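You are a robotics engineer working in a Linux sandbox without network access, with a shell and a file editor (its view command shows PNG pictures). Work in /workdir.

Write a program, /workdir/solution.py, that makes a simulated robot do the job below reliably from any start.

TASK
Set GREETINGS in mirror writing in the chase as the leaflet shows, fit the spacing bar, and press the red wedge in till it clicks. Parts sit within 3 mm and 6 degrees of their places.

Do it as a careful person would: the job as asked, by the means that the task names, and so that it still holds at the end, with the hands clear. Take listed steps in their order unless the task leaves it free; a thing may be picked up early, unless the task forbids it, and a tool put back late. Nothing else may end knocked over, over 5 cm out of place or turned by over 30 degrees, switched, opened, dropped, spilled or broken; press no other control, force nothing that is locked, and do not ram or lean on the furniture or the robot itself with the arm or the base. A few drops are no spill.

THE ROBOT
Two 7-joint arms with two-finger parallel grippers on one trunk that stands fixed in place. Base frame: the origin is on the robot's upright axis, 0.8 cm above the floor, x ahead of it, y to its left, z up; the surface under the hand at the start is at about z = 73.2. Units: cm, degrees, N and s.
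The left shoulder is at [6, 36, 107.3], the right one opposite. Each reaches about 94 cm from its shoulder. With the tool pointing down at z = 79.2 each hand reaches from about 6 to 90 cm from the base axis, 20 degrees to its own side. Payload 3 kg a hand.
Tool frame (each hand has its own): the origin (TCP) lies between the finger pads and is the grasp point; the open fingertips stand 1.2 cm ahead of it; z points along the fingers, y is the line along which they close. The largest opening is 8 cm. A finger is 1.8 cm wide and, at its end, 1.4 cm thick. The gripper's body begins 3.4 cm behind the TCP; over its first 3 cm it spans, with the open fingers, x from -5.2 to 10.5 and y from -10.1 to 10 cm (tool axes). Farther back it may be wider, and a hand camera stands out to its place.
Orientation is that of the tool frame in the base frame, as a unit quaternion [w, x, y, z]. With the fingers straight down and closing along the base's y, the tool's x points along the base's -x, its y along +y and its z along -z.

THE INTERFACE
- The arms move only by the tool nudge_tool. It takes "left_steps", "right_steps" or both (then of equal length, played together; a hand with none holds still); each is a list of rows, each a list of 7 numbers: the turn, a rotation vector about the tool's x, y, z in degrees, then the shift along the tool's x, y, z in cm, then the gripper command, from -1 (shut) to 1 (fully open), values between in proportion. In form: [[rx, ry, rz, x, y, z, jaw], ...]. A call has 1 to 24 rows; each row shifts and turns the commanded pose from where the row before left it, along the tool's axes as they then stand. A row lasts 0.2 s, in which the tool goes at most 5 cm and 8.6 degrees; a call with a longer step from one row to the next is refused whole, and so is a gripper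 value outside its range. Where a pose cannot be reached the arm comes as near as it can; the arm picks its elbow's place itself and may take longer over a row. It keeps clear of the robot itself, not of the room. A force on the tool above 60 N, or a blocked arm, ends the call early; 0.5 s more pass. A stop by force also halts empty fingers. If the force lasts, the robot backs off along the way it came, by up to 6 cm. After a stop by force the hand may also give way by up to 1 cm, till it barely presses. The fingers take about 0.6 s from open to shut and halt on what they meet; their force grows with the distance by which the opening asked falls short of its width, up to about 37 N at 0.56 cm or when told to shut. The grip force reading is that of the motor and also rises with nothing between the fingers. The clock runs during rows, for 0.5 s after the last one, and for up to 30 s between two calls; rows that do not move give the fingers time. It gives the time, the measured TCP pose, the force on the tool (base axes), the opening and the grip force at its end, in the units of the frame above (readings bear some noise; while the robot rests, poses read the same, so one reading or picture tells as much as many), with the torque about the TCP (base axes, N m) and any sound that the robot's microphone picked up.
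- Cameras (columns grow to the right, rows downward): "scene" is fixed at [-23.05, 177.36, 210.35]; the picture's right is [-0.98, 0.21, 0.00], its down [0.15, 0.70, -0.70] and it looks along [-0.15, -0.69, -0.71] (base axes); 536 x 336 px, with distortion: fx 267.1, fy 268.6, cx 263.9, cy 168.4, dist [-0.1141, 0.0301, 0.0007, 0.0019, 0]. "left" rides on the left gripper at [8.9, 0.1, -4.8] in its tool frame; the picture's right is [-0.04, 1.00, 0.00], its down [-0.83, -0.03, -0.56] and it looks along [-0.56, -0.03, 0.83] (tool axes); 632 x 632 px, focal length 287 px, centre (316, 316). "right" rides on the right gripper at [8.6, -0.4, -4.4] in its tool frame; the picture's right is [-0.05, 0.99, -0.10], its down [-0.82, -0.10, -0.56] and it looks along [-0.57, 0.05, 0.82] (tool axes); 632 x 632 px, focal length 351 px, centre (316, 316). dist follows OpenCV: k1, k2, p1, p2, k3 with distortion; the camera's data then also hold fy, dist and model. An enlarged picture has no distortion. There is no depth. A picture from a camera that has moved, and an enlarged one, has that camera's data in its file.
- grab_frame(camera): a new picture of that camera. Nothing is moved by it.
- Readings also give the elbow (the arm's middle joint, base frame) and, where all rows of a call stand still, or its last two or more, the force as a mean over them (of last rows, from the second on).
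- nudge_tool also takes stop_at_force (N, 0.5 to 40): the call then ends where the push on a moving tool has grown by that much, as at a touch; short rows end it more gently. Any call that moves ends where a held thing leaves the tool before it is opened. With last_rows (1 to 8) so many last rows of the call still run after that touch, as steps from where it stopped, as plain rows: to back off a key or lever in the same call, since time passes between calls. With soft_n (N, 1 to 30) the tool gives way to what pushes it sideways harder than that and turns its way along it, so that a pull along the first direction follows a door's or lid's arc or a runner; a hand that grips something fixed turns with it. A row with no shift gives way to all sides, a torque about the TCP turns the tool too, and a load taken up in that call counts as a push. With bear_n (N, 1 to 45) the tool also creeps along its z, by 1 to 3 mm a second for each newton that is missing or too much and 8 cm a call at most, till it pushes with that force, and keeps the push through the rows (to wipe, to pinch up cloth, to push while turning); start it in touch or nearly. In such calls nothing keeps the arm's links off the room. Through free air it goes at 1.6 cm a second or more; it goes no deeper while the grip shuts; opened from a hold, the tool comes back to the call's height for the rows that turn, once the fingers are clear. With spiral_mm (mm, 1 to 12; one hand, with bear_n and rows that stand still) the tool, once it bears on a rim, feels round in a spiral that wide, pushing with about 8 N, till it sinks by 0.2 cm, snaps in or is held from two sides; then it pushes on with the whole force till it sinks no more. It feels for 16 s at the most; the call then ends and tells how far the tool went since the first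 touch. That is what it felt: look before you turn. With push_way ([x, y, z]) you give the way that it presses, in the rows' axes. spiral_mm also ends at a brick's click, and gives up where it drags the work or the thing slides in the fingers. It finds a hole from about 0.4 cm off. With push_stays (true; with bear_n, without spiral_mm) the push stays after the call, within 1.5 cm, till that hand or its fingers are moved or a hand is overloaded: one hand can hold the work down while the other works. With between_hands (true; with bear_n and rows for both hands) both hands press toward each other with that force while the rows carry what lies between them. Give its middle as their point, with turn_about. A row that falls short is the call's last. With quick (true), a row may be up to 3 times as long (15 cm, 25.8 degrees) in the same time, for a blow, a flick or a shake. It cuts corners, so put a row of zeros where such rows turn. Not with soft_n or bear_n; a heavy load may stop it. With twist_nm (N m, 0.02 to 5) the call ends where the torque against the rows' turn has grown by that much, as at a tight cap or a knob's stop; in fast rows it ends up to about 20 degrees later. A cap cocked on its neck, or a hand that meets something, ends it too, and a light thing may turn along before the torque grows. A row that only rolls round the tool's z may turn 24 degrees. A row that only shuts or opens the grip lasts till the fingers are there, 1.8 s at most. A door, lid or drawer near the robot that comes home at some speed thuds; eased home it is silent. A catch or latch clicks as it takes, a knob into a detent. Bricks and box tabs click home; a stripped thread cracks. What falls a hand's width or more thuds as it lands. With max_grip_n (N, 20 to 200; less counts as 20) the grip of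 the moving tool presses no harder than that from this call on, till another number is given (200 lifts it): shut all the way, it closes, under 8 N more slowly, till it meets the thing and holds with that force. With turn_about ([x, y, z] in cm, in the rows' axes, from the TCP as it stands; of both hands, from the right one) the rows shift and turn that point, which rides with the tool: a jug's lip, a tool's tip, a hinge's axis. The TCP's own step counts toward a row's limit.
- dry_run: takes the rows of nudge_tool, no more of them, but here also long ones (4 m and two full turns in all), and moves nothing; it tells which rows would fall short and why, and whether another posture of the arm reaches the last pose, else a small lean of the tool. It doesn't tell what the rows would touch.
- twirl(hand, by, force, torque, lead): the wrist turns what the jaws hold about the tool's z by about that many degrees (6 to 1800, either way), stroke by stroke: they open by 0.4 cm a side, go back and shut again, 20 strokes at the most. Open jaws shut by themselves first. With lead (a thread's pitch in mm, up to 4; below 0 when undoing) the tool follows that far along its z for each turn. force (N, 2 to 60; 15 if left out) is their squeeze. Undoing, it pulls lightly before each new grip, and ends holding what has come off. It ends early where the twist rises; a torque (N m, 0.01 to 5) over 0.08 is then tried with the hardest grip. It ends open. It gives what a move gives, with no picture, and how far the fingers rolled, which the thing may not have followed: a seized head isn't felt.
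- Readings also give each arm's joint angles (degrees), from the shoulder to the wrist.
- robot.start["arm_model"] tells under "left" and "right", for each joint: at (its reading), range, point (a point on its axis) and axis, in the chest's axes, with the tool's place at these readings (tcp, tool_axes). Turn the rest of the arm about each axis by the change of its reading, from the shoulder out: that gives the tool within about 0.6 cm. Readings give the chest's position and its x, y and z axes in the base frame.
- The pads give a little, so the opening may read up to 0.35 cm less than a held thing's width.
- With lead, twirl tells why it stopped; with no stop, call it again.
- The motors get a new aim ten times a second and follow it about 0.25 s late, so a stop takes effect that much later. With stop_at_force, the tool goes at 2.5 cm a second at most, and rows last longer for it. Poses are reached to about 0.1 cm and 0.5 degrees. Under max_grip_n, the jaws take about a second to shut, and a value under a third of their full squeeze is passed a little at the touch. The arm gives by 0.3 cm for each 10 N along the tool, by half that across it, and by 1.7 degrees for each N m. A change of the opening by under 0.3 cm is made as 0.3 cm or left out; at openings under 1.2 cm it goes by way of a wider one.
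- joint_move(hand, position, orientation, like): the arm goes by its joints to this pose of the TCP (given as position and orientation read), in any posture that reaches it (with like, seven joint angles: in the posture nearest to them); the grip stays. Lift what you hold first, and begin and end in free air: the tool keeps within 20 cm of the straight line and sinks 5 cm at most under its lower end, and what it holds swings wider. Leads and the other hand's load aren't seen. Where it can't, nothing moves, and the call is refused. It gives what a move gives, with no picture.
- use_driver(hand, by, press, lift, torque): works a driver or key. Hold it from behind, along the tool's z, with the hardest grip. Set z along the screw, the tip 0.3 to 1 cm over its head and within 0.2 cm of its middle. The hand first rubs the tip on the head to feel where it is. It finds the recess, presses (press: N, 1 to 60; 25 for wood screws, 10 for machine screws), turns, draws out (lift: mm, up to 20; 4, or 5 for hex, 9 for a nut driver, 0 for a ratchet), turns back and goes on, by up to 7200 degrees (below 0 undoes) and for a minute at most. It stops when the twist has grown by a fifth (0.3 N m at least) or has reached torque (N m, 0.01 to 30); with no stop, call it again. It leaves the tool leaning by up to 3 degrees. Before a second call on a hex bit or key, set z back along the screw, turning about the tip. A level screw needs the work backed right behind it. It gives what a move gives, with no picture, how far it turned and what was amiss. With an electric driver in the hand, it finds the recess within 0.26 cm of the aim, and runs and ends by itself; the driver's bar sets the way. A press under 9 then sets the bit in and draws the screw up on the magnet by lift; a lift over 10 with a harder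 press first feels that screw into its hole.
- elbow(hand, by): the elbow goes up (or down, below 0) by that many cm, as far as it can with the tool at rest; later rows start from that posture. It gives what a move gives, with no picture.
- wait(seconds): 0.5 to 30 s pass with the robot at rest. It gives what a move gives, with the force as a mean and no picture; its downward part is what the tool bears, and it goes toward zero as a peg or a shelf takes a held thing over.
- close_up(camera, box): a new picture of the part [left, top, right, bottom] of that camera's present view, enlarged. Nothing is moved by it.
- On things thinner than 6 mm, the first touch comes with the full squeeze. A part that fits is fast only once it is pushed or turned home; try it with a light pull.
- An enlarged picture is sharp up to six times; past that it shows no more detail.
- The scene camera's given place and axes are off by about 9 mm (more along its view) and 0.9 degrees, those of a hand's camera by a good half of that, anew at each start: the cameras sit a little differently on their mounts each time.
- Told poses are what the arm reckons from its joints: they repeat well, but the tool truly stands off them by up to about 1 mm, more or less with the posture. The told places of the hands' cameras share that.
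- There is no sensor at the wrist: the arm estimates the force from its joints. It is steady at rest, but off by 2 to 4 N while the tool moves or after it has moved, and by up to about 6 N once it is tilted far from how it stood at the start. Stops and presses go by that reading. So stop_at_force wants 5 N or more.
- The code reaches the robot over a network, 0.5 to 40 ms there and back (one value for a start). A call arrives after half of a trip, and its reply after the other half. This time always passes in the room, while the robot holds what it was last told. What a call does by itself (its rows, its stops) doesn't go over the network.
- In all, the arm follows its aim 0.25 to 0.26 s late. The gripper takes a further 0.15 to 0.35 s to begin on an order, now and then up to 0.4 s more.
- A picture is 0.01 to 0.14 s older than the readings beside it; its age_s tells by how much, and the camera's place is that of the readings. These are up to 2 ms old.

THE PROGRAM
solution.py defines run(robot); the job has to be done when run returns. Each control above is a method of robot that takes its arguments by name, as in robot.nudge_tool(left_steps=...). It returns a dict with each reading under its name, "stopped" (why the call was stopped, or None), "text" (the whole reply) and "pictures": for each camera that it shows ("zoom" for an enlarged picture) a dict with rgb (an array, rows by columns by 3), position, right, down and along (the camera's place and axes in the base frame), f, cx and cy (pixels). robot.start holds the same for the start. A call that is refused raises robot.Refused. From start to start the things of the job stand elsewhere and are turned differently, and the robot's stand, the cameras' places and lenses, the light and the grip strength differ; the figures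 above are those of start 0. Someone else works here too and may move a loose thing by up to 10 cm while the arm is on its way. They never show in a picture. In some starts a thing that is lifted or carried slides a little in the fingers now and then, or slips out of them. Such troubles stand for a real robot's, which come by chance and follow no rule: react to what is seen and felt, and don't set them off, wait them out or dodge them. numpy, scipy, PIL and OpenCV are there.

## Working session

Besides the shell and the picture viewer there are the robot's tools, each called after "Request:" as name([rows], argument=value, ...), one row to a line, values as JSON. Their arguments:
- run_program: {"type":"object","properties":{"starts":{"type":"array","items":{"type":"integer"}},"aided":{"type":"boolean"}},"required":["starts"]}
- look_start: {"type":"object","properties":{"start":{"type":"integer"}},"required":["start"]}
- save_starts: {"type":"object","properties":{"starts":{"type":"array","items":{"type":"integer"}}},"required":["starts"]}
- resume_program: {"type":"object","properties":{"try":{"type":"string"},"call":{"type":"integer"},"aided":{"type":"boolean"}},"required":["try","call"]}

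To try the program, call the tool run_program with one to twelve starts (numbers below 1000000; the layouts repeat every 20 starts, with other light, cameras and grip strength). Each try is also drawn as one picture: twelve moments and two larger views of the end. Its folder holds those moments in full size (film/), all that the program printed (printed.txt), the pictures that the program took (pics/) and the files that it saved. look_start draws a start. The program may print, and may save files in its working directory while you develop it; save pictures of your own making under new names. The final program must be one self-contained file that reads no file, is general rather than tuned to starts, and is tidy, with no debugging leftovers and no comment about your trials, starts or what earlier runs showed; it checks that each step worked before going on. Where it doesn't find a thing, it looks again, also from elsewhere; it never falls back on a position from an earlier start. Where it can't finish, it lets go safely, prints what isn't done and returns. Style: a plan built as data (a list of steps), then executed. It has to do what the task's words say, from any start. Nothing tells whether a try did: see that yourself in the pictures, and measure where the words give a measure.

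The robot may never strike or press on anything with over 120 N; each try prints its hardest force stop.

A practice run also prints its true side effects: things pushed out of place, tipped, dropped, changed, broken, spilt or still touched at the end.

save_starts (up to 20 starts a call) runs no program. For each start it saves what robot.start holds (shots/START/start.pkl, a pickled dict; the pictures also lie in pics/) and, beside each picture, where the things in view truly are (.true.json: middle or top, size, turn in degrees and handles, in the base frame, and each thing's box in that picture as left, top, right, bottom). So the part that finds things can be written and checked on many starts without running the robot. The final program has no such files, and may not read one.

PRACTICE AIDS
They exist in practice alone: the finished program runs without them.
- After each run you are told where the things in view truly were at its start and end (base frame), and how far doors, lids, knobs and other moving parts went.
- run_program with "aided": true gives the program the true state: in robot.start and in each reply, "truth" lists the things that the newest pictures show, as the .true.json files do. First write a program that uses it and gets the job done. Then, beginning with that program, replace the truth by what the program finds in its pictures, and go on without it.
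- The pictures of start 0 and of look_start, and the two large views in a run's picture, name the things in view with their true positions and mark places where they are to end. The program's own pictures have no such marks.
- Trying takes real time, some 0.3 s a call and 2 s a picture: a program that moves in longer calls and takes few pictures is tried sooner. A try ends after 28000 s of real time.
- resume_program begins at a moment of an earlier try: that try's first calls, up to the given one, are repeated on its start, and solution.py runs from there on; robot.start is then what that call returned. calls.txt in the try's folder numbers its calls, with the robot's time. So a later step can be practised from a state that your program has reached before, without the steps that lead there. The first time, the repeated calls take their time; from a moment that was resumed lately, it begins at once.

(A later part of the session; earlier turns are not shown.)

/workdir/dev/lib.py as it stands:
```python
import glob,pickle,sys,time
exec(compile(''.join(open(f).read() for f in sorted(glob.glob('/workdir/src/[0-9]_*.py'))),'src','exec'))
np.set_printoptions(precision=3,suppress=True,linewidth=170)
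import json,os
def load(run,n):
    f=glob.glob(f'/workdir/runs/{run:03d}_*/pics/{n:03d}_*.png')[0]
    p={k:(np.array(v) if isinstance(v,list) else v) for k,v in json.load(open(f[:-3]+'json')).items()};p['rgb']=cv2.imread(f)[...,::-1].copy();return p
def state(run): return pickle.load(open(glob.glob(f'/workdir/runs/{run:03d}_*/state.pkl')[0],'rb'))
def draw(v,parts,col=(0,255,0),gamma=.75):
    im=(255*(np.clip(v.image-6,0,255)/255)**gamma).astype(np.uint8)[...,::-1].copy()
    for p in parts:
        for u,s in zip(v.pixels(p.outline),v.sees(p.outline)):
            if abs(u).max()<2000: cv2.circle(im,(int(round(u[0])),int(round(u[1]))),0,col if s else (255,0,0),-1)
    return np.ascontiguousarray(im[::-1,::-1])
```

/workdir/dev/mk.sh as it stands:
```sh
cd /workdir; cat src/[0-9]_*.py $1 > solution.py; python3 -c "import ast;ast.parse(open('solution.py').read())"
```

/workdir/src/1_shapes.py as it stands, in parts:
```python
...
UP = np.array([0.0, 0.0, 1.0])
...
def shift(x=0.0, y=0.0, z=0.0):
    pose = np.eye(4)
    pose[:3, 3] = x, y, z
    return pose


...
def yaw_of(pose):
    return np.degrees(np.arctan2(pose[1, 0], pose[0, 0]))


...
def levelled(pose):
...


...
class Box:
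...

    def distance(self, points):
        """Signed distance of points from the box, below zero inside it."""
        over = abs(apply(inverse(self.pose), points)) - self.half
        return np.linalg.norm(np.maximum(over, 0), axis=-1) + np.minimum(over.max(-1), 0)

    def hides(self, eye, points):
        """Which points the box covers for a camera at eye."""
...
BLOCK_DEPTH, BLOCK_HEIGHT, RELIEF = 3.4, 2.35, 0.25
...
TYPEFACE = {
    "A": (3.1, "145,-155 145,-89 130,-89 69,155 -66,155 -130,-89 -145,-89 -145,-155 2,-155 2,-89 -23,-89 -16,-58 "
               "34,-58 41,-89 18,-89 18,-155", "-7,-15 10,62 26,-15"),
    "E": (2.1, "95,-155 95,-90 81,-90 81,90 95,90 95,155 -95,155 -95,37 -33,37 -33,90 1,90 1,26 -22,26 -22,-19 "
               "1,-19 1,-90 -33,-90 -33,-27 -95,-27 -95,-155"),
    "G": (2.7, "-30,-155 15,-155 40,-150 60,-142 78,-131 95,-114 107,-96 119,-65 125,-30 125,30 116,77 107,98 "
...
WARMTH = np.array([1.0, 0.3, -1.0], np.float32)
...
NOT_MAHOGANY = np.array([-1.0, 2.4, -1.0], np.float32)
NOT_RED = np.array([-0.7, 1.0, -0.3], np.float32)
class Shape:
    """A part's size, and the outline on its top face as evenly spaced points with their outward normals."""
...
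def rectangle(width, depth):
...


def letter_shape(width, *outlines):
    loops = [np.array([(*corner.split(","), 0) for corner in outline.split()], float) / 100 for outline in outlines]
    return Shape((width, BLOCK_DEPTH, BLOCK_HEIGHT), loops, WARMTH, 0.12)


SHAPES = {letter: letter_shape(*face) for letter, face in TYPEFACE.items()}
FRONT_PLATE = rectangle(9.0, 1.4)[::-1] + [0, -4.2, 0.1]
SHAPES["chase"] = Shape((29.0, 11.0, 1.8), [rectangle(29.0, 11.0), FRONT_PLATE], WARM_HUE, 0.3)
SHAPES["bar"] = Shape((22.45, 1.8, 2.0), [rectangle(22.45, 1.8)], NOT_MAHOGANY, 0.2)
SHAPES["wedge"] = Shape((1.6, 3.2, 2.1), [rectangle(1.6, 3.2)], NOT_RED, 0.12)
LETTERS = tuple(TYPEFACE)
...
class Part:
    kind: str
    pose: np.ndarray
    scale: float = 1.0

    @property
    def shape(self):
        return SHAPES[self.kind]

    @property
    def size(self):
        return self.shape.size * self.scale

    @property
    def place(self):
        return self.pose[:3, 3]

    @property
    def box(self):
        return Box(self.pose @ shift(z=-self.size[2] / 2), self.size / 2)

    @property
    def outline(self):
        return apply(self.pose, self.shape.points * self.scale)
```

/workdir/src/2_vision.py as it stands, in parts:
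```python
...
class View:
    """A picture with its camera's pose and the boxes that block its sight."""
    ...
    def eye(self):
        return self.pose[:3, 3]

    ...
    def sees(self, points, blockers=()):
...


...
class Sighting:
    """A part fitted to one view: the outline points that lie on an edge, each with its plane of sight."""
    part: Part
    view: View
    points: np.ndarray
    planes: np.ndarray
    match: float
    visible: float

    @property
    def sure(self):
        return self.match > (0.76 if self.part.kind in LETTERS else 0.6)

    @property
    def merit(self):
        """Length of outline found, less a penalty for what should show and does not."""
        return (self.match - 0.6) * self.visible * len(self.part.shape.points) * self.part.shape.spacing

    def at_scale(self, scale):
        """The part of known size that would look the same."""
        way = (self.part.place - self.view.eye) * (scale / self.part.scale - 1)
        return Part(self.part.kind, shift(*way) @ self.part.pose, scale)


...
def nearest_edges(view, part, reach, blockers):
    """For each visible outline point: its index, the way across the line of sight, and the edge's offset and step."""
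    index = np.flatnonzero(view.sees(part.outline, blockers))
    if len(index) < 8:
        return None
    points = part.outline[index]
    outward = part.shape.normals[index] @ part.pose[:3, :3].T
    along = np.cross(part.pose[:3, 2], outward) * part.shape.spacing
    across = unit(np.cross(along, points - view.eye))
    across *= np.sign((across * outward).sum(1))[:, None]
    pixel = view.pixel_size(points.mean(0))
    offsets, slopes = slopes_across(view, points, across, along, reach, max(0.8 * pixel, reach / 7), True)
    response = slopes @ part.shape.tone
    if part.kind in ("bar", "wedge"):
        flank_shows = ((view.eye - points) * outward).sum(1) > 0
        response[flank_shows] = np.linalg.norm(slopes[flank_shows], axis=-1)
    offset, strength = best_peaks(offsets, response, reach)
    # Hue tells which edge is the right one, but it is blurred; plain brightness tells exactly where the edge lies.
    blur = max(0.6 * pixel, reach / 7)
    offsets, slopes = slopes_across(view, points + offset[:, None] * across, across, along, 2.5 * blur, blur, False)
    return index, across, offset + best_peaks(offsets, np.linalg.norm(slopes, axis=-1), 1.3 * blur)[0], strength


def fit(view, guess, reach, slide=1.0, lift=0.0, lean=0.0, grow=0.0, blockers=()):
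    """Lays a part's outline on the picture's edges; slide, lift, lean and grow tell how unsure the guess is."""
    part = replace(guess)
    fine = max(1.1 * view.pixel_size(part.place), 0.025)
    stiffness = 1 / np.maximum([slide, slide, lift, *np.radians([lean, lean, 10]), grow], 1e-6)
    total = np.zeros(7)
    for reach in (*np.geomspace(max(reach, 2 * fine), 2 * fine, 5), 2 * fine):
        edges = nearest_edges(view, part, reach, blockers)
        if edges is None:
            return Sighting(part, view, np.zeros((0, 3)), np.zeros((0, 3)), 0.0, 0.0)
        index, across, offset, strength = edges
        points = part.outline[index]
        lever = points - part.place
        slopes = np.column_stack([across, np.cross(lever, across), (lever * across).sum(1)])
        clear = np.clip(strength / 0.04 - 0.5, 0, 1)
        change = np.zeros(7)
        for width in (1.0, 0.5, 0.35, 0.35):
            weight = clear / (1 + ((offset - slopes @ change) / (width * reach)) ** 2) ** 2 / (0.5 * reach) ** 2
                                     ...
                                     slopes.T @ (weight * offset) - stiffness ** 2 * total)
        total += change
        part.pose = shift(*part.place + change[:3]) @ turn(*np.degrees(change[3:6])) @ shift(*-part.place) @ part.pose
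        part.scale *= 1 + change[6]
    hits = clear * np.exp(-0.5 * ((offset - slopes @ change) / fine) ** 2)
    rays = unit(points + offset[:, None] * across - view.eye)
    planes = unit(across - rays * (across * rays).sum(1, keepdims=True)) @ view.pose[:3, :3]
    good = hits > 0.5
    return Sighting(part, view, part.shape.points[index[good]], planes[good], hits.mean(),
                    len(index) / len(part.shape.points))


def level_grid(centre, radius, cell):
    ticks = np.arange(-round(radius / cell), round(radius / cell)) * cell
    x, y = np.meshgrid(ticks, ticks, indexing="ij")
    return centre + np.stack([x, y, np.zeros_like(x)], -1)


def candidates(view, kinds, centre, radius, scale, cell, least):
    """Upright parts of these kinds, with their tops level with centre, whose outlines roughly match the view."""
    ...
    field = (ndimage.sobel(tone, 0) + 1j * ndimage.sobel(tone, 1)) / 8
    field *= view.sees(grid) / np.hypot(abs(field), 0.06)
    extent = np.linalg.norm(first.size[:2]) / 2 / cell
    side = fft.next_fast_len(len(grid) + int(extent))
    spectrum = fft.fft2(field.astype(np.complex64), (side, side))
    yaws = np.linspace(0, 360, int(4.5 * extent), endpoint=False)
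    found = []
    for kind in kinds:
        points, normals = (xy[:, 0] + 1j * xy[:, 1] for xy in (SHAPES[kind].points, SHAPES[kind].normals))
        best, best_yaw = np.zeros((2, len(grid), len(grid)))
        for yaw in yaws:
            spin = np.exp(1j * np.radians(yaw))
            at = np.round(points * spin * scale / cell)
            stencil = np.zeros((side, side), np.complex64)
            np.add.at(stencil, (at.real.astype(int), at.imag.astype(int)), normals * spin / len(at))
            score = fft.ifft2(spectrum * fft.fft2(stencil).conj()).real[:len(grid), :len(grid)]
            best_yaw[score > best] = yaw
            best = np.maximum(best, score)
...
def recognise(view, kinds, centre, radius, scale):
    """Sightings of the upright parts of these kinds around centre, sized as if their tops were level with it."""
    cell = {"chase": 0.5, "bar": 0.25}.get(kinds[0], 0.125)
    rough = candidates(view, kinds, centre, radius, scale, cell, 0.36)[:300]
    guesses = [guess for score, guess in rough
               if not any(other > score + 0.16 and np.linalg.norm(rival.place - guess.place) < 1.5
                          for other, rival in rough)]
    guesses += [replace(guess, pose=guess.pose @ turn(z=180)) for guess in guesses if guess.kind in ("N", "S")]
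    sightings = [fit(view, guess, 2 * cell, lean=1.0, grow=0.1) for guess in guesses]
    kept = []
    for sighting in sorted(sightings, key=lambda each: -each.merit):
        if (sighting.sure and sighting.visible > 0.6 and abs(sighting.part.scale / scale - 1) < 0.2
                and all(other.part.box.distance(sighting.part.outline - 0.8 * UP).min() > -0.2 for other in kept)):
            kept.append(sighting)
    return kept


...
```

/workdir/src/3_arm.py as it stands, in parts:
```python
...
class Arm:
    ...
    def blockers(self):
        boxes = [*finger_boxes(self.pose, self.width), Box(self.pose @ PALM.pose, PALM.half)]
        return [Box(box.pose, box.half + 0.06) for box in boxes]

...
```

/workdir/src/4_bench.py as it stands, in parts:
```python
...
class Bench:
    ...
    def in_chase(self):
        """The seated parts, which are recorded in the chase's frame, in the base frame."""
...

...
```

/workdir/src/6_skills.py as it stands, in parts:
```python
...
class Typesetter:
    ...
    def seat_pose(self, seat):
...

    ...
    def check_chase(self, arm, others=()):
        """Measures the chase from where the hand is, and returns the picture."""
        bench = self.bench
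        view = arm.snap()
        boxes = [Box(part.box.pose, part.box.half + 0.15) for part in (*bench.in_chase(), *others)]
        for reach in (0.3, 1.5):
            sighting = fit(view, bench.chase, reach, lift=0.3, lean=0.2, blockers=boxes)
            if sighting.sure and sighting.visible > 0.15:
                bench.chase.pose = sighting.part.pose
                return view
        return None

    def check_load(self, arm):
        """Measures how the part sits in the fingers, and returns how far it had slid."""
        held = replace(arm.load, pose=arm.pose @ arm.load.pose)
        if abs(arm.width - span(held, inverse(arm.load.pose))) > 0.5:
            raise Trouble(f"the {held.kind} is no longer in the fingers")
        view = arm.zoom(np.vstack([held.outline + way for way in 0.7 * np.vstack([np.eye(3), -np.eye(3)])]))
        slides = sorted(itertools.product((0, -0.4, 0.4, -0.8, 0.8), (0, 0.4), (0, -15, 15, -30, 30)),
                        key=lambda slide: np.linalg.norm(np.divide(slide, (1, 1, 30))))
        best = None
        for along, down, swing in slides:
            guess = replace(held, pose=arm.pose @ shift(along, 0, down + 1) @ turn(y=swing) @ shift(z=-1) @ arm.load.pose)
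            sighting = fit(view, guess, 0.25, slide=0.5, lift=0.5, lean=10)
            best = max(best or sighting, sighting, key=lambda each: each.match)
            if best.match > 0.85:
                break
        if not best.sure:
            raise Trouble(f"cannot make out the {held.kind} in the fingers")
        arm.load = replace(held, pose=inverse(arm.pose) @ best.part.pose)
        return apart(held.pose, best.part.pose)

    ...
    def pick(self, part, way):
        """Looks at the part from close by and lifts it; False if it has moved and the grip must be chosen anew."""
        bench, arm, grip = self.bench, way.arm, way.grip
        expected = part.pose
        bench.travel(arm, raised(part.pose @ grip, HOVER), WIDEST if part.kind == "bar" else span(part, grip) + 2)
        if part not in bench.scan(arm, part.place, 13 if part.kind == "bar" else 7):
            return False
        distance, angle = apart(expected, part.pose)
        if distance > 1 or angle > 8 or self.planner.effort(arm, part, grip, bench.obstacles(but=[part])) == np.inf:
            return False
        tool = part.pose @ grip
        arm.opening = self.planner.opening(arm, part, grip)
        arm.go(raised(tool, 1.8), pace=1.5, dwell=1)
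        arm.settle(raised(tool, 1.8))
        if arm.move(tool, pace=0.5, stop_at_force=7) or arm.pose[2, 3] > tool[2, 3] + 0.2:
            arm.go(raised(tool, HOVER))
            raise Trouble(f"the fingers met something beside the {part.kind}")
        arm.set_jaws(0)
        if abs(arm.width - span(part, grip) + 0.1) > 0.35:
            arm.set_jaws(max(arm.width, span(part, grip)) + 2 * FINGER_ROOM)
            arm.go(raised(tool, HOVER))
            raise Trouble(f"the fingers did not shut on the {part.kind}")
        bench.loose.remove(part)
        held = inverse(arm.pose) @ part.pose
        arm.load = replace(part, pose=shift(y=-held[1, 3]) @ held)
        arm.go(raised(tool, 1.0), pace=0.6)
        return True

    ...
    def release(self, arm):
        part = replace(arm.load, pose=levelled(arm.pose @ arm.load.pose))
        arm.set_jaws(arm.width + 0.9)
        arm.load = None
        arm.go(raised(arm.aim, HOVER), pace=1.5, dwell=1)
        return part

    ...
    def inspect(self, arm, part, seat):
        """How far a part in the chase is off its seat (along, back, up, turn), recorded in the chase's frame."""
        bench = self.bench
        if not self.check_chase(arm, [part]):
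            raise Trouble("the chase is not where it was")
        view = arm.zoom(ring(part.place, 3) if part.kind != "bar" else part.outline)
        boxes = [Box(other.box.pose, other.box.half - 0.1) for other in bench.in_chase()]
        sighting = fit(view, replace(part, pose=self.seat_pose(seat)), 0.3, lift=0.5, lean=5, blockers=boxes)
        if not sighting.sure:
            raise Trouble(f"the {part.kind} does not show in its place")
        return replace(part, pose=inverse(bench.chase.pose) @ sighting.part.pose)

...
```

```bash
cd /workdir && ls runs/008_start0/pics/*.png | tr '\n' ' ' | sed 's#runs/008_start0/pics/##g'; cat dev/mont.py; P=runs/008_start0/pics; python3 dev/mont.py out/a.png 3 480 1 $P/146_zoom.png $P/145_right.png $P/134_zoom.png
```

```text
000_left.png 000_right.png 000_scene.png 003_right.png 004_left.png 008_zoom.png 011_zoom.png 013_zoom.png 016_zoom.png 018_zoom.png 021_zoom.png 025_right.png 028_right.png 030_zoom.png 033_right.png 035_zoom.png 038_right.png 042_zoom.png 046_zoom.png 052_zoom.png 063_zoom.png 079_zoom.png 089_right.png 090_zoom.png 092_zoom.png 101_right.png 102_zoom.png 105_zoom.png 116_right.png 117_zoom.png 119_zoom.png 127_right.png 128_zoom.png 134_zoom.png 145_right.png 146_zoom.png import sys, cv2, numpy as np
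# usage: mont.py out cols size rot files...
out,cols,size,rot=sys.argv[1],int(sys.argv[2]),int(sys.argv[3]),int(sys.argv[4])
ims=[]
for f in sys.argv[5:]:
    im=cv2.imread(f)
    if rot: im=np.ascontiguousarray(im[::-1,::-1])
    s=size/max(im.shape[:2]); im=cv2.resize(im,None,fx=s,fy=s,interpolation=cv2.INTER_AREA if s<1 else cv2.INTER_CUBIC)
    cv2.putText(im,f.split('/')[-1][:-4],(3,12),0,0.45,(255,255,0),1)
    ims.append(im)
H=max(i.shape[0] for i in ims);W=max(i.shape[1] for i in ims)
ims=[np.pad(i,((0,H-i.shape[0]),(0,W-i.shape[1]),(0,0))) for i in ims]
while len(ims)%cols: ims.append(np.zeros_like(ims[0]))
cv2.imwrite(out,np.vstack([np.hstack(ims[i:i+cols]) for i in range(0,len(ims),cols)]))
```

View /workdir/out/a.png

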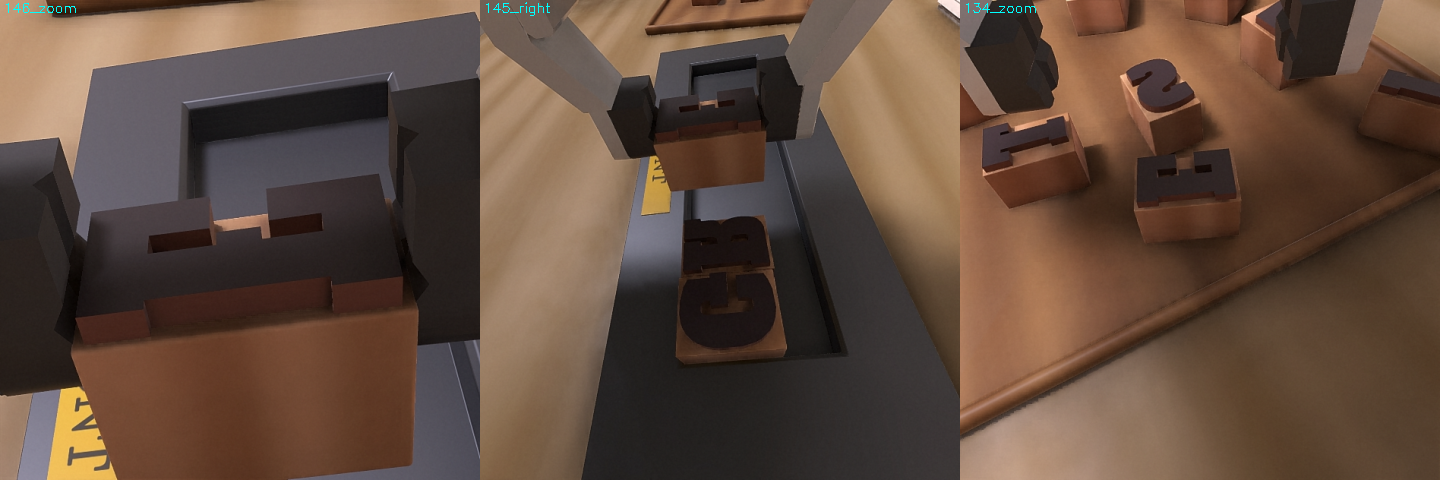

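```bash
cd /workdir && python3 - <<'E'
s=open('src/1_shapes.py').read()
s=s.replace('''def letter_shape(width, *outlines):
    loops = [np.array([(*corner.split(","), 0) for corner in outline.split()], float) / 100 for outline in outlines]
    return Shape((width, BLOCK_DEPTH, BLOCK_HEIGHT), loops, WARMTH, 0.12)


SHAPES = {letter: letter_shape(*face) for letter, face in TYPEFACE.items()}
''','''def letter_shape(width, *outlines, held=False):
    """In the fingers a block is seen from low down: its foot shows too, and anything may lie behind its edges."""
    loops = [np.array([(*corner.split(","), 0) for corner in outline.split()], float) / 100 for outline in outlines]
    foot = [rectangle(width, BLOCK_DEPTH) - BLOCK_HEIGHT * UP]
    return Shape((width, BLOCK_DEPTH, BLOCK_HEIGHT), loops + foot * held, None if held else WARMTH, 0.12)


SHAPES = {letter: letter_shape(*face) for letter, face in TYPEFACE.items()}
HELD_SHAPES = {letter: letter_shape(*face, held=True) for letter, face in TYPEFACE.items()}
''')
s=s.replace('''    scale: float = 1.0

    @property
    def shape(self):
        return SHAPES[self.kind]
''','''    scale: float = 1.0
    held: bool = False

    @property
    def shape(self):
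        return (HELD_SHAPES if self.held and self.kind in LETTERS else SHAPES)[self.kind]
''')
s=s.replace('''    def distance(self, points):''','''    def grown(self, margin):
        return Box(self.pose, self.half + margin)

    def distance(self, points):''')
open('src/1_shapes.py','w').write(s)
s=open('src/2_vision.py').read()
s=s.replace("view.sees(part.outline, blockers))","view.sees(part.outline, [*blockers, *[part.box.grown(-0.03)] * part.held]))")
s=s.replace('''    response = slopes @ part.shape.tone
''','''    response = np.linalg.norm(slopes, axis=-1) if part.shape.tone is None else slopes @ part.shape.tone
''')
s=s.replace("(0.76 if self.part.kind in LETTERS else 0.6)","(0.76 if self.part.kind in LETTERS and not self.part.held else 0.6)")
open('src/2_vision.py','w').write(s)
s=open('src/3_arm.py').read()
s=s.replace("[Box(box.pose, box.half + 0.06) for box in boxes]","[box.grown(0.06) for box in boxes]")
open('src/3_arm.py','w').write(s)
s=open('src/6_skills.py').read()
s=s.replace("Box(part.box.pose, part.box.half + 0.15)","part.box.grown(0.15)").replace("Box(other.box.pose, other.box.half - 0.1)","other.box.grown(-0.1)")
s=s.replace("replace(part, pose=shift(y=-held[1, 3]) @ held)","replace(part, pose=shift(y=-held[1, 3]) @ held, held=True)")
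s=s.replace("pose=levelled(arm.pose @ arm.load.pose))","pose=levelled(arm.pose @ arm.load.pose), held=False)")
s=s.replace("if best.match > 0.85:","if best.match > 0.75:")
open('src/6_skills.py','w').write(s)
E
sh dev/mk.sh dev/foot.py
```

```text
(no output)
```

Request:
run_program(starts=[0], aided=true)

```text
start 0: the program ran to its end; ended at 203 s after 131 calls; force stops 0; side effects: none; picture: runs/009_start0/film.png
truly, at the start (base frame, cm): type chase middle [67.6, -14.5, 74.1], turned -91.0 degrees; letter g block middle [72.4, 20.9, 74.8], turned 16.0 degrees; letter r block middle [66.1, 11.3, 74.8], turned 167.0 degrees; letter e block middle [70.4, 10.6, 74.8], turned -125.0 degrees; letter e block middle [67.9, 27.9, 74.8], turned 16.0 degrees; letter t block middle [67.2, 15.9, 74.8], turned 69.0 degrees; letter i block middle [78.9, 8.0, 74.8], turned 20.0 degrees; letter n block middle [75.3, 24.8, 74.8], turned 144.0 degrees; letter g block middle [80.5, 20.8, 74.8], turned 114.0 degrees; letter s block middle [72.5, 15.0, 74.8], turned -13.0 degrees; spacing bar middle [68.1, -43.7, 74.6], turned -12.0 degrees; red wedge middle [68.5, -38.1, 74.6], turned 109.0 degrees; letter o block middle [66.8, 22.6, 74.9], turned -102.0 degrees; type tray middle [73.1, 18.6, 73.6], turned -102.0 degrees; letter a block middle [79.5, 14.6, 74.8], turned 81.0 degrees; furniture tray middle [68.7, -41.6, 73.6], turned -115.0 degrees
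truly, at the end (base frame, cm): type chase middle [67.6, -14.5, 74.1], turned -91.0 degrees; letter g block middle [66.5, -24.0, 75.1], turned -91.0 degrees; letter r block middle [66.6, -21.5, 75.1], turned -91.0 degrees; letter e block middle [66.6, -19.3, 75.1], turned -91.0 degrees; letter e block middle [67.9, 27.9, 74.8], turned 16.0 degrees; letter t block middle [67.2, 15.9, 74.8], turned 69.0 degrees; letter i block middle [78.9, 8.0, 74.8], turned 20.0 degrees; letter n block middle [75.3, 24.8, 74.8], turned 144.0 degrees; letter g block middle [80.5, 20.8, 74.8], turned 114.0 degrees; letter s block middle [72.5, 15.0, 74.8], turned -13.0 degrees; type leaflet middle [96.1, -17.4, 86.5], turned -96.0 degrees; letter a block middle [79.5, 14.6, 74.8], turned 81.0 degrees; letter o block middle [66.8, 22.6, 74.9], turned -102.0 degrees; type tray middle [73.1, 18.6, 73.6], turned -102.0 degrees
While trying to set letter 3, E: the E does not show in its place.
Not done: set letter 3, E; set letter 4, E; set letter 5, T; set letter 6, I; set letter 7, N; set letter 8, G; set letter 9, S; fit the spacing bar; put the red wedge in its gap; press the wedge in till it clicks; take the hands clear.
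```

```bash
cd /workdir && tail -32 runs/009_start0/log.txt | cut -c1-160; P=runs/009_start0/pics; python3 dev/mont.py out/a.png 2 560 1 $(ls $P/*.png | tail -2)
```

```text
75s #36   scan 17 w wedge truth err [ 0.02  0.13 -0.11] 0.1 tilt 0
82s #39   scan 17 ERTSAI E truth err [ 0.04  0.08 -0.19] 0.2 tilt 0
90s #42   scan 17 b bar truth err [ 1.51 -1.8  -0.16] 179.6 tilt 0
90s #42 == set letter 1, G
99s #47   scan 7 NGSOT G truth err [ 0.12 -0.08  0.03] 0.6 tilt 0
107s #53  pick G left via [56. -4.] q-90 tilt-0 cost 3.6 True [72.52 20.82 75.96] w 2.5
110s #55   load [0.1  0.29] m0.93 [-0.08  0.02 -0.14]
112s #57   STOPPED stopped in row 4 (left hand): the force on the tool changed by as much [0.1, 1.7, 0.5] [1.2, 0.4, 0.5]
126s #65   scan 7 G G truth err [ 0.03  0.16 -0.  ] -0.1 tilt 0
134s #72  pick G right final q180 tilt-0 cost 0.2 True [56.03 -3.74 75.43] w 3.16
138s #74   chase m0.99 v0.59 [ 67.68 -14.36  74.9 ] -91.20 0.03
138s #75   load [0.27 0.58] m0.94 [-0.13 -0.05  0.54]
139s #77   load [0.02 0.14] m0.93 [-0.15 -0.05  0.54]
147s #84   chase m0.98 v0.83 [ 67.67 -14.36  74.87] -91.18 0.07
147s #85  SEAT G [ 0.01  0.02 -0.  ] [ 0.07  0.23 -0.15] m0.83 v1.00
147s #85 == set letter 2, R
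152s #88   scan 7 RET R truth err [-0.05 -0.05 -0.08] 0.1 tilt 0
160s #95  pick R right final q180 tilt-0 cost 0.6 True [66.05 11.25 75.86] w 3.16
164s #97   chase m0.98 v0.57 [ 67.68 -14.41  74.89] -91.18 0.08
164s #98   load [0.12 0.46] m0.96 [-0.02 -0.07  0.24]
166s #100   load [0.11 0.45] m0.92 [ 0.06 -0.04  0.18]
173s #105   chase m0.97 v0.83 [ 67.68 -14.38  74.88] -91.18 0.10
173s #106  SEAT R [0.02 0.02 0.03] [ 0.05 -0.18  0.13] m0.83 v1.00
173s #106 == set letter 3, E
182s #111   scan 7 EST E truth err [-0.03  0.09 -0.05] 0.2 tilt 0
189s #118  pick E right final q180 tilt-6 cost 1.7 True [70.37 10.69 75.88] w 3.16
193s #120   chase m0.97 v0.49 [ 67.67 -14.42  74.92] -91.16 0.10
193s #121   load [0.09 0.28] m0.94 [-0.03 -0.05  0.3 ]
195s #123   load [0.02 0.18] m0.88 [-0.01 -0.05  0.3 ]
202s #130   chase m0.98 v0.72 [ 67.68 -14.41  74.9 ] -91.20 0.09
202s #131 TROUBLE the E does not show in its place
202s #131 cpu 32.979112785000005
```

View /workdir/out/a.png

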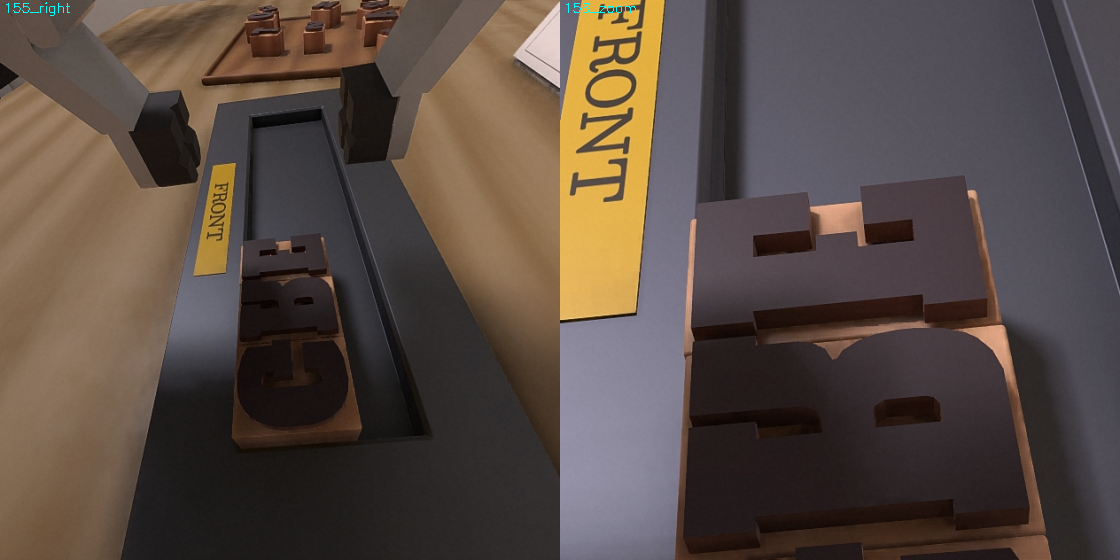

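```bash
cd /workdir && P=runs/009_start0/pics; ls $P/*.png | tr '\n' ' ' | sed "s#$P/##g"; cat > /tmp/t.py <<'E'
exec(open('dev/lib.py').read())
S=state(9)
ims=[]
for n in (46,54):
    try: p=load(9,n)
    except Exception as e: print(n,e); continue
    v=View(p,S['mounts']['right'])
    z=S['table']+0.4+2*S['scale']
    c=candidates(v,('bar',),np.array([68,-43,z]),18,S['scale'],.25,.2)
    print(n,v.eye,[(round(s,2),q.place[:2],round(yaw_of(q.pose))) for s,q in c[:4]])
    fs=[fit(v,q,.5,lean=1.,grow=.1) for s,q in c[:4]]
    print([(round(f.match,2),round(f.visible,2),f.part.place,round(f.part.scale,3)) for f in fs])
    ims.append(draw(v,[f.part for f in fs[:1]]))
cv2.imwrite('out/a.png',np.hstack(ims))
E
python3 /tmp/t.py
```

```text
000_left.png 000_right.png 000_scene.png 003_right.png 004_left.png 008_zoom.png 011_zoom.png 013_zoom.png 016_zoom.png 018_zoom.png 021_zoom.png 025_right.png 028_right.png 030_zoom.png 033_right.png 035_zoom.png 038_right.png 042_zoom.png 046_zoom.png 050_zoom.png 054_zoom.png 060_zoom.png 070_zoom.png 082_zoom.png 093_right.png 094_zoom.png 096_zoom.png 104_right.png 105_zoom.png 108_zoom.png 119_right.png 120_zoom.png 122_zoom.png 127_right.png 128_zoom.png 134_zoom.png 145_right.png 146_zoom.png 148_zoom.png 155_right.png 156_zoom.png 46 [ 62.76  -42.172 100.982] [(np.float64(0.63), array([ 68.25, -44.  ]), 168), (np.float64(0.27), array([ 73.25, -28.75]), 0), (np.float64(0.26), array([ 62.  , -28.75]), 0), (np.float64(0.25), array([ 70.5, -37. ]), 155)]
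[(np.float64(0.48), 1.0, array([ 68.02 , -43.964,  75.402]), np.float64(0.961)), (np.float64(0.21), 1.0, array([ 73.135, -28.734,  75.402]), np.float64(0.979)), (np.float64(0.31), 0.75, array([ 62.118, -28.534,  75.402]), np.float64(0.938)), (np.float64(0.51), 1.0, array([ 70.136, -37.255,  75.402]), np.float64(0.942))]
54 [ 62.865 -55.218 100.971] [(np.float64(0.52), array([ 69.  , -45.25]), 168), (np.float64(0.27), array([ 71.75, -49.75]), 155)]
[(np.float64(0.84), 1.0, array([ 69.61 , -45.505,  75.402]), np.float64(0.872)), (np.float64(0.36), 1.0, array([ 71.907, -49.849,  75.402]), np.float64(1.01))]
```

View /workdir/out/a.png

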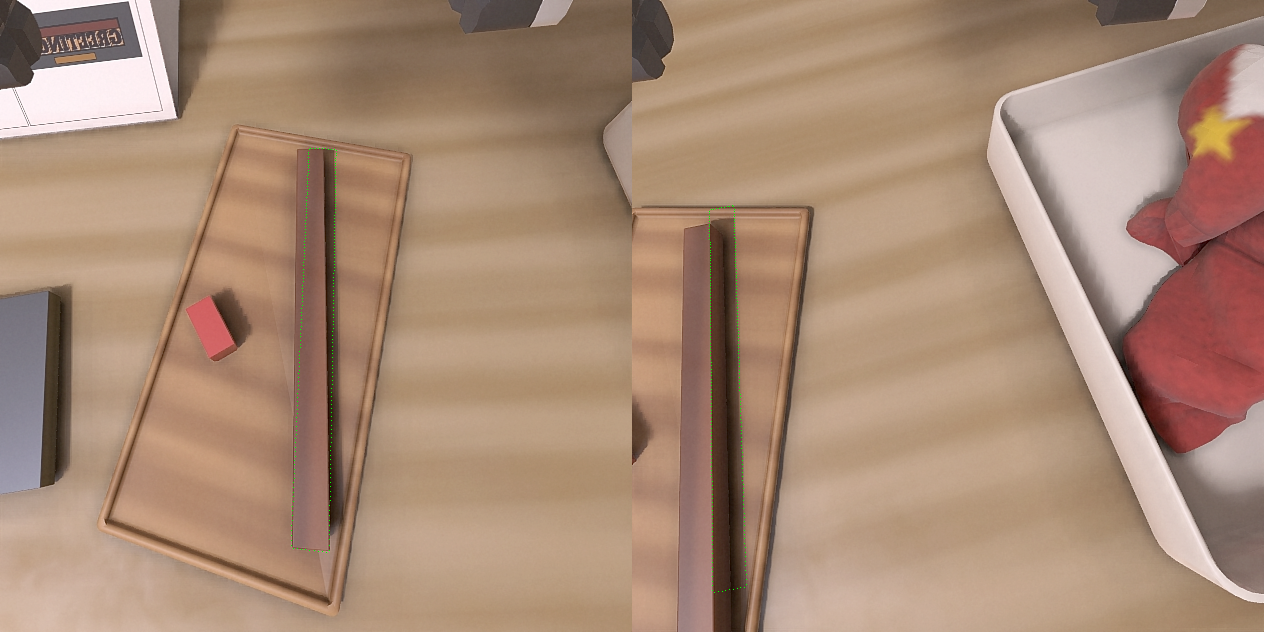

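```bash
cd /workdir && python3 - <<'E'
s=open('src/1_shapes.py').read()
s=s.replace('''def letter_shape(width, *outlines, held=False):
    """In the fingers a block is seen from low down: its foot shows too, and anything may lie behind its edges."""
    loops = [np.array([(*corner.split(","), 0) for corner in outline.split()], float) / 100 for outline in outlines]
    foot = [rectangle(width, BLOCK_DEPTH) - BLOCK_HEIGHT * UP]
    return Shape((width, BLOCK_DEPTH, BLOCK_HEIGHT), loops + foot * held, None if held else WARMTH, 0.12)
''','''def letter_shape(width, *outlines, close=False):
    """From close by a block is seen from low down: its foot shows too, and anything may lie behind its edges."""
    loops = [np.array([(*corner.split(","), 0) for corner in outline.split()], float) / 100 for outline in outlines]
    foot = [rectangle(width, BLOCK_DEPTH) - BLOCK_HEIGHT * UP]
    return Shape((width, BLOCK_DEPTH, BLOCK_HEIGHT), loops + foot * close, None if close else WARMTH, 0.12)


def plain_shape(width, depth, height, tone, spacing):
    top = rectangle(width, depth)
    return Shape((width, depth, height), [top, top - height * UP], tone, spacing)
''')
s=s.replace("HELD_SHAPES = {letter: letter_shape(*face, held=True)","CLOSE_SHAPES = {letter: letter_shape(*face, close=True)")
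s=s.replace("held: bool = False","close: bool = False").replace("HELD_SHAPES if self.held","CLOSE_SHAPES if self.close")
s=s.replace('Shape((22.45, 1.8, 2.0), [rectangle(22.45, 1.8)], NOT_MAHOGANY, 0.2)','plain_shape(22.45, 1.8, 2.0, NOT_MAHOGANY, 0.2)')
s=s.replace('Shape((1.6, 3.2, 2.1), [rectangle(1.6, 3.2)], NOT_RED, 0.12)','plain_shape(1.6, 3.2, 2.1, NOT_RED, 0.12)')
open('src/1_shapes.py','w').write(s)
s=open('src/2_vision.py').read()
s=s.replace("[*blockers, *[part.box.grown(-0.03)] * part.held]","[*blockers, part.box.grown(-0.01)]")
s=s.replace("self.part.held","self.part.close")
s=s.replace('''        flank_shows = ((view.eye - points) * outward).sum(1) > 0
        response[flank_shows] = np.linalg.norm(slopes[flank_shows], axis=-1)
''','''        crease = (((view.eye - points) * outward).sum(1) > 0) & (part.shape.points[index, 2] == 0)
        response[crease] = np.linalg.norm(slopes[crease], axis=-1)
''')
s=s.replace('''        points, normals = (xy[:, 0] + 1j * xy[:, 1] for xy in (SHAPES[kind].points, SHAPES[kind].normals))
''','''        on_top = SHAPES[kind].points[:, 2] >= 0
        points, normals = (xy[on_top, 0] + 1j * xy[on_top, 1] for xy in (SHAPES[kind].points, SHAPES[kind].normals))
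''')
s=s.replace('''def level_grid(''','''def fit_about(view, guess, spread, **options):
    """The best fit from a fan of starts across and along a part, since a shadow's edge can pass for a plain one."""
    for axis in np.eye(3)[np.argsort(guess.size[:2])]:
        offsets = np.arange(-round(spread / 0.3), round(spread / 0.3) + 1) * 0.3
        best = max((fit(view, replace(guess, pose=guess.pose @ shift(*offset * axis)), 0.2, **options)
                    for offset in offsets), key=lambda sighting: sighting.merit)
        guess = replace(guess, pose=best.part.pose)
    return best


def level_grid(''')
s=s.replace('''    sightings = [fit(view, guess, 2 * cell, lean=1.0, grow=0.1) for guess in guesses]
''','''    spread = {"bar": 2.1, "wedge": 0.6}.get(kinds[0])
    sightings = [fit_about(view, guess, spread, grow=0.03) if spread else fit(view, guess, 2 * cell, lean=1.0, grow=0.1)
                 for guess in guesses]
''')
open('src/2_vision.py','w').write(s)
s=open('src/6_skills.py').read()
s=s.replace("held=True","close=True").replace("held=False","close=False")
s=s.replace('''        boxes = [other.box.grown(-0.1) for other in bench.in_chase()]
        sighting = fit(view, replace(part, pose=self.seat_pose(seat)), 0.3''','''        boxes = [other.box.grown(-0.1) for other in (bench.chase, *bench.in_chase())]
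        sighting = fit(view, replace(part, pose=self.seat_pose(seat), close=True), 0.3''')
open('src/6_skills.py','w').write(s)
E
cat > /tmp/t.py <<'E'
exec(open('dev/lib.py').read())
S=state(9)
ims=[]
for n in (46,54):
    v=View(load(9,n),S['mounts']['right'])
    z=S['table']+0.4+2*S['scale']
    t=time.time()
    fs=recognise(v,('bar',),np.array([68,-43,z]),18,S['scale'])+recognise(v,('wedge',),np.array([68,-43,z+.1]),18,S['scale'])
    print(time.time()-t,[(round(f.match,2),round(f.visible,2),f.part.place,round(f.part.scale,3)) for f in fs])
E
python3 /tmp/t.py; sh dev/mk.sh dev/foot.py
```

```text
0.8797497749328613 [(np.float64(0.89), 0.75, array([ 68.525, -37.972,  75.502]), np.float64(0.967))]
0.8511133193969727 [(np.float64(0.77), 0.69, array([ 68.397, -43.583,  75.402]), np.float64(0.933))]
```

```bash
cd /workdir && python3 - <<'E'
s=open('src/2_vision.py').read()
s=s.replace('''    match: float
    visible: float

    @property
    def sure(self):
        return self.match > (0.76 if self.part.kind in LETTERS and not self.part.close else 0.6)
''','''    match: float
    in_view: int

    @property
    def sure(self):
        return self.match > (0.76 if self.part.kind in LETTERS and not self.part.close else 0.6)

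    @property
    def visible(self):
        """The share of the outline that is in view, of all that the part itself does not hide."""
        return self.in_view / np.sum(~self.part.box.grown(-0.01).hides(self.view.eye, self.part.outline))
''')
s=s.replace("(self.match - 0.6) * self.visible * len(self.part.shape.points) * self.part.shape.spacing","(self.match - 0.6) * self.in_view * self.part.shape.spacing")
s=s.replace("np.zeros((0, 3)), 0.0, 0.0)","np.zeros((0, 3)), 0.0, 0)")
s=s.replace('''planes[good], hits.mean(),
                    len(index) / len(part.shape.points))''','''planes[good], hits.mean(), len(index))''')
s=s.replace("for offset in offsets), key=lambda sighting: sighting.merit)","for offset in offsets), key=lambda sighting: sighting.match)")
open('src/2_vision.py','w').write(s)
E
python3 /tmp/t.py; sh dev/mk.sh dev/foot.py
```

```text
0.8098158836364746 [(np.float64(0.87), np.float64(1.0), array([ 67.271, -43.471,  75.402]), np.float64(1.031)), (np.float64(0.89), np.float64(1.0), array([ 68.525, -37.972,  75.502]), np.float64(0.967))]
0.7909471988677979 [(np.float64(0.77), np.float64(0.94), array([ 68.397, -43.583,  75.402]), np.float64(0.933))]
```

Request:
run_program(starts=[0], aided=true)

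```text
start 0: the program ran to its end; ended at 432 s after 311 calls; force stops 0; side effects: none; picture: runs/010_start0/film.png
truly, at the start (base frame, cm): type chase middle [67.6, -14.5, 74.1], turned -91.0 degrees; letter g block middle [72.4, 20.9, 74.8], turned 16.0 degrees; letter r block middle [66.1, 11.3, 74.8], turned 167.0 degrees; letter e block middle [70.4, 10.6, 74.8], turned -125.0 degrees; letter e block middle [67.9, 27.9, 74.8], turned 16.0 degrees; letter t block middle [67.2, 15.9, 74.8], turned 69.0 degrees; letter i block middle [78.9, 8.0, 74.8], turned 20.0 degrees; letter n block middle [75.3, 24.8, 74.8], turned 144.0 degrees; letter g block middle [80.5, 20.8, 74.8], turned 114.0 degrees; letter s block middle [72.5, 15.0, 74.8], turned -13.0 degrees; spacing bar middle [68.1, -43.7, 74.6], turned -12.0 degrees; red wedge middle [68.5, -38.1, 74.6], turned 109.0 degrees; letter o block middle [66.8, 22.6, 74.9], turned -102.0 degrees; type tray middle [73.1, 18.6, 73.6], turned -102.0 degrees; letter a block middle [79.5, 14.6, 74.8], turned 81.0 degrees; furniture tray middle [68.7, -41.6, 73.6], turned -115.0 degrees
truly, at the end (base frame, cm): type chase middle [67.6, -14.5, 74.1], turned -91.0 degrees; letter g block middle [66.5, -24.0, 75.1], turned -91.0 degrees; letter r block middle [66.6, -21.5, 75.1], turned -91.0 degrees; letter e block middle [66.7, -19.3, 75.1], turned -91.0 degrees; letter e block middle [66.7, -17.3, 75.1], turned -91.0 degrees; letter t block middle [66.7, -15.2, 75.1], turned -91.0 degrees; letter i block middle [66.8, -13.5, 75.1], turned 89.0 degrees; letter n block middle [66.8, -11.5, 75.1], turned -91.0 degrees; letter g block middle [66.8, -8.8, 75.1], turned -91.0 degrees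; letter s block middle [72.5, 15.0, 74.8], turned -13.0 degrees; spacing bar middle [68.1, -43.7, 74.6], turned -12.0 degrees; red wedge middle [68.5, -38.1, 74.6], turned 109.0 degrees; letter a block middle [79.5, 14.6, 74.8], turned 81.0 degrees; type tray middle [73.1, 18.6, 73.6], turned -102.0 degrees; type leaflet middle [96.1, -17.4, 86.5], turned -96.0 degrees; letter o block middle [66.8, 22.6, 74.9], turned -102.0 degrees
While trying to set letter 9, S: neither arm gets at that place in the chase.
Not done: set letter 9, S; fit the spacing bar; put the red wedge in its gap; press the wedge in till it clicks; take the hands clear.
```

```bash
cd /workdir && grep -v "chase m\|STOPPED" runs/010_start0/log.txt | tail -62 | cut -c1-130; cat > /tmp/t2.py <<'E'
exec(open('dev/lib.py').read())
S=state(10)
print(S['chase'],S['scale'],S['table'],S['leaflet'])
for k,p,s in S['seated']: print(k,p[:3,3],s)
E
python3 /tmp/t2.py
```

```text
116s #60   scan 7 G G truth err [-0.03  0.11  0.05] -0.6 tilt 0
123s #66  pick G right final q180 tilt-0 cost 0.6 True [55.87 -3.99 75.48] w 3.16
127s #69   load [0.08 0.7 ] m0.96 [-0.08 -0.01  0.21]
129s #71   load [0.04 0.2 ] m0.95 [-0.05 -0.02  0.18]
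137s #79  SEAT G [ 0.1   0.02 -0.01] [-0.14  7.17 -0.05] m0.81 v0.82
137s #79 == set letter 2, R
143s #83   scan 7 RET R truth err [-0.1   0.02  0.  ] -0.2 tilt 0
151s #90  pick R right final q180 tilt-0 cost 0.8 True [66.   11.32 75.93] w 3.16
155s #93   load [0.1  0.68] m0.96 [-0.03 -0.03  0.29]
156s #95   load [0.12 1.09] m0.87 [ 0.06 -0.02  0.22]
164s #103  SEAT R [0.01 0.02 0.03] [-0.03  0.07 -0.88] m0.97 v0.82
164s #103 == set letter 3, E
173s #108   scan 7 EST E truth err [-0.1   0.04 -0.03] 0.0 tilt 0
181s #115  pick E right final q180 tilt-0 cost 1.7 True [70.3  10.64 75.9 ] w 3.16
187s #120   load [0.1  0.52] m0.95 [-0.03 -0.04  0.21]
189s #122   load [0.14 0.34] m0.88 [0.1  0.01 0.16]
197s #130  SEAT E [-0.08  0.06  0.02] [-0.09  0.02 -0.17] m0.94 v0.81
197s #130 == set letter 4, E
204s #134   scan 7 EO E truth err [0.06 0.05 0.08] 0.8 tilt 0
211s #141  pick E left via [56. -4.] q-0 tilt-0 cost 4.9 True [67.96 27.95 76.  ] w 3.16
216s #143   load [0.06 0.76] m0.93 [ 0.38  0.04 -0.02]
232s #152   scan 7 E E truth err [-0.03  0.03  0.06] -0.4 tilt 0
240s #159  pick E right final q180 tilt-0 cost 1.0 True [55.97 -3.97 75.48] w 3.16
243s #162   load [0.07 0.7 ] m0.96 [-0.   -0.05  0.25]
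245s #164   load [0.11 0.35] m0.87 [ 0.09 -0.02  0.2 ]
253s #172  SEAT E [-0.04  0.02  0.02] [ 0.04  0.03 -0.38] m0.95 v0.81
253s #172 == set letter 5, T
260s #176   scan 7 STO T truth err [0.08 0.03 0.05] 0.1 tilt 0
268s #183  pick T left final q-0 tilt-0 cost 2.3 True [67.28 15.93 75.98] w 3.16
273s #186   load [0.1  0.71] m0.91 [-0.05  0.03  0.22]
275s #188   load [0.03 0.95] m0.93 [-0.02  0.02  0.23]
283s #196  SEAT T [-0.45  0.08  0.36] [-1.95 -5.42 -1.11] m0.68 v0.78
283s #196 == set letter 6, I
287s #199   scan 7 AI I truth err [0.02 0.01 0.05] 0.7 tilt 0
295s #206  pick I left final q180 tilt-0 cost 1.7 True [78.92  8.01 75.98] w 3.16
298s #209   load [0.12 0.52] m0.98 [-0.1   0.03  0.2 ]
300s #211   load [0.06 0.46] m0.97 [-0.05  0.03  0.18]
309s #219  SEAT I [-0.91  0.01  0.61] [ -0.19 -12.95   0.45] m0.73 v0.71
309s #219 == set letter 7, N
314s #223   scan 7 NG N truth err [0.11 0.06 0.07] 0.3 tilt 0
320s #228  pick N left via [56. -4.] q180 tilt-0 cost 3.9 True [75.41 24.86 76.  ] w 3.16
325s #230   load [0.13 0.69] m0.95 [-0.12  0.04 -0.05]
340s #240   scan 7 N N truth err [-0.05  0.09  0.08] -0.5 tilt 0
348s #247  pick N right final q180 tilt-0 cost 0.8 True [55.85 -4.01 75.5 ] w 3.16
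352s #250   load [0.08 0.88] m0.95 [-0.04 -0.02  0.22]
353s #252   load [0.16 0.97] m0.92 [ 0.1  -0.02  0.14]
361s #260  SEAT N [-0.02  0.    0.02] [-0.14  0.36 -0.12] m0.97 v0.48
361s #260 == set letter 8, G
371s #266   scan 7 GLA G truth err [ 0.12 -0.    0.09] 0.8 tilt 0
379s #273  pick G left via [56. -4.] q180 tilt-0 cost 3.9 True [80.62 20.8  76.02] w 3.16
383s #275   load [0.1  0.71] m0.95 [-0.1   0.04 -0.12]
397s #284   scan 7 nothing
397s #284  pick G right final q180 tilt-0 cost 0.7 False [56.   -4.07 75.58] w 5.26
401s #286   scan 13 GII G truth err [-0.11 -0.14  0.41] 0.2 tilt 0
407s #289   scan 7 G G truth err [-0.05  0.04  0.05] -0.1 tilt 0
417s #298  pick G right final q180 tilt-0 cost 0.7 True [60.75  2.64 75.48] w 3.16
422s #301   load [0.02 0.78] m0.94 [-0.01 -0.01  0.21]
423s #303   load [0.06 0.43] m0.88 [ 0.05 -0.02  0.2 ]
431s #311  SEAT G [ 0.01 -0.    0.  ] [ 0.1   0.26 -0.03] m0.94 v0.81
431s #311 == set letter 9, S
431s #311 TROUBLE neither arm gets at that place in the chase
431s #311 cpu 46.04310946
[[ -0.024   1.      0.003  67.61 ]
 [ -1.     -0.024  -0.003 -14.555]
 [ -0.003  -0.003   1.     74.959]
 [  0.      0.      0.      1.   ]] 0.9597515525926635 73.1807502318137 (array([[  0.894,   0.105,   0.436, 102.37 ],
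       [ -0.094,   0.995,  -0.046, -17.845],
       [ -0.438,   0.   ,   0.899,  81.914],
       [  0.   ,   0.   ,   0.   ,   1.   ]]), array([10.5 , 22.5 , 16.35]))
G [ 9.635 -0.894  1.281] 0.9597515525926635
R [ 7.033 -0.895  1.324] 0.9597515525926635
E [ 4.719 -0.85   1.317] 0.9597515525926635
E [ 2.726 -0.891  1.317] 0.9597515525926635
T [ 0.191 -0.833  1.653] 0.9597515525926635
I [-1.966 -0.903  1.909] 0.9597515525926635
N [-3.058 -0.908  1.314] 0.9597515525926635
G [-5.732 -0.915  1.296] 0.9597515525926635
```

```bash
cd /workdir && grep -n "close_up\|grab" runs/010_start0/calls.txt | tail -9 | cut -c1-120; ls runs/010_start0/pics/*.png | tail -9 | tr '\n' ' '; cat > /tmp/t2.py <<'E'
exec(open('dev/lib.py').read())
S=state(10)
for k,p,s in S['loose']: print(k,p[:3,3],round(yaw_of(p)),s)
n=int(sorted(glob.glob('runs/010_start0/pics/*.png'))[-7].split('/')[-1][:3])
v=View(load(10,n),S['mounts']['left'])
for side in ('left','right'):
    v=View(load(10,n),S['mounts'][side])
    fs=recognise(v,LETTERS,np.array([56,-4,S['table']+2.65]),14,S['scale'])
    print(side,v.eye,[(f.part.kind,round(f.match,2),round(f.visible,2),f.part.place,round(f.part.scale,3)) for f in fs])
cv2.imwrite('out/a.png',draw(v,[f.part for f in fs]))
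E
python3 /tmp/t2.py
```

```text
275:275 382.8 s close_up
284:284 396.8 s close_up
286:286 400.9 s close_up
289:289 407.1 s close_up
300:300 421.9 s grab_frame
301:301 421.9 s close_up
303:303 423.3 s close_up
310:310 431.4 s grab_frame
311:311 431.5 s close_up
runs/010_start0/pics/312_zoom.png runs/010_start0/pics/321_zoom.png runs/010_start0/pics/323_zoom.png runs/010_start0/pics/327_zoom.png runs/010_start0/pics/338_right.png runs/010_start0/pics/339_zoom.png runs/010_start0/pics/341_zoom.png runs/010_start0/pics/349_right.png runs/010_start0/pics/350_zoom.png I [ 67.09  -13.669  75.836] 89 0.9597515525926635
I [69.255 -5.283 75.836] 3 0.9597515525926635
L [81.759 25.08  75.836] -103 1.0778541701047621
A [79.73  13.929 75.836] 82 1.0593955649881264
S [72.532 15.083 76.014] -12 0.9597515525926635
O [66.913 23.215 75.836] 80 1.091681694624292
wedge [ 68.528 -37.983  75.596] 109 0.9597515525926635
bar [ 67.288 -43.471  75.5  ] 167 0.9597515525926635
bar [63.43 20.3  75.5 ] 79 0.9597515525926635
left [52.343 -6.581 96.184] [('G', np.float64(0.91), np.float64(1.0), array([59.772,  2.441, 75.831]), np.float64(0.973)), ('I', np.float64(0.81), np.float64(1.0), array([ 66.562, -14.155,  75.831]), np.float64(1.057))]
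right [53.296 -6.252 95.46 ] [('G', np.float64(0.91), np.float64(1.0), array([60.697,  2.459, 75.831]), np.float64(0.943)), ('I', np.float64(0.81), np.float64(1.0), array([ 67.093, -13.671,  75.831]), np.float64(1.026)), ('I', np.float64(0.77), np.float64(1.0), array([69.259, -5.284, 75.831]), np.float64(0.856))]
```

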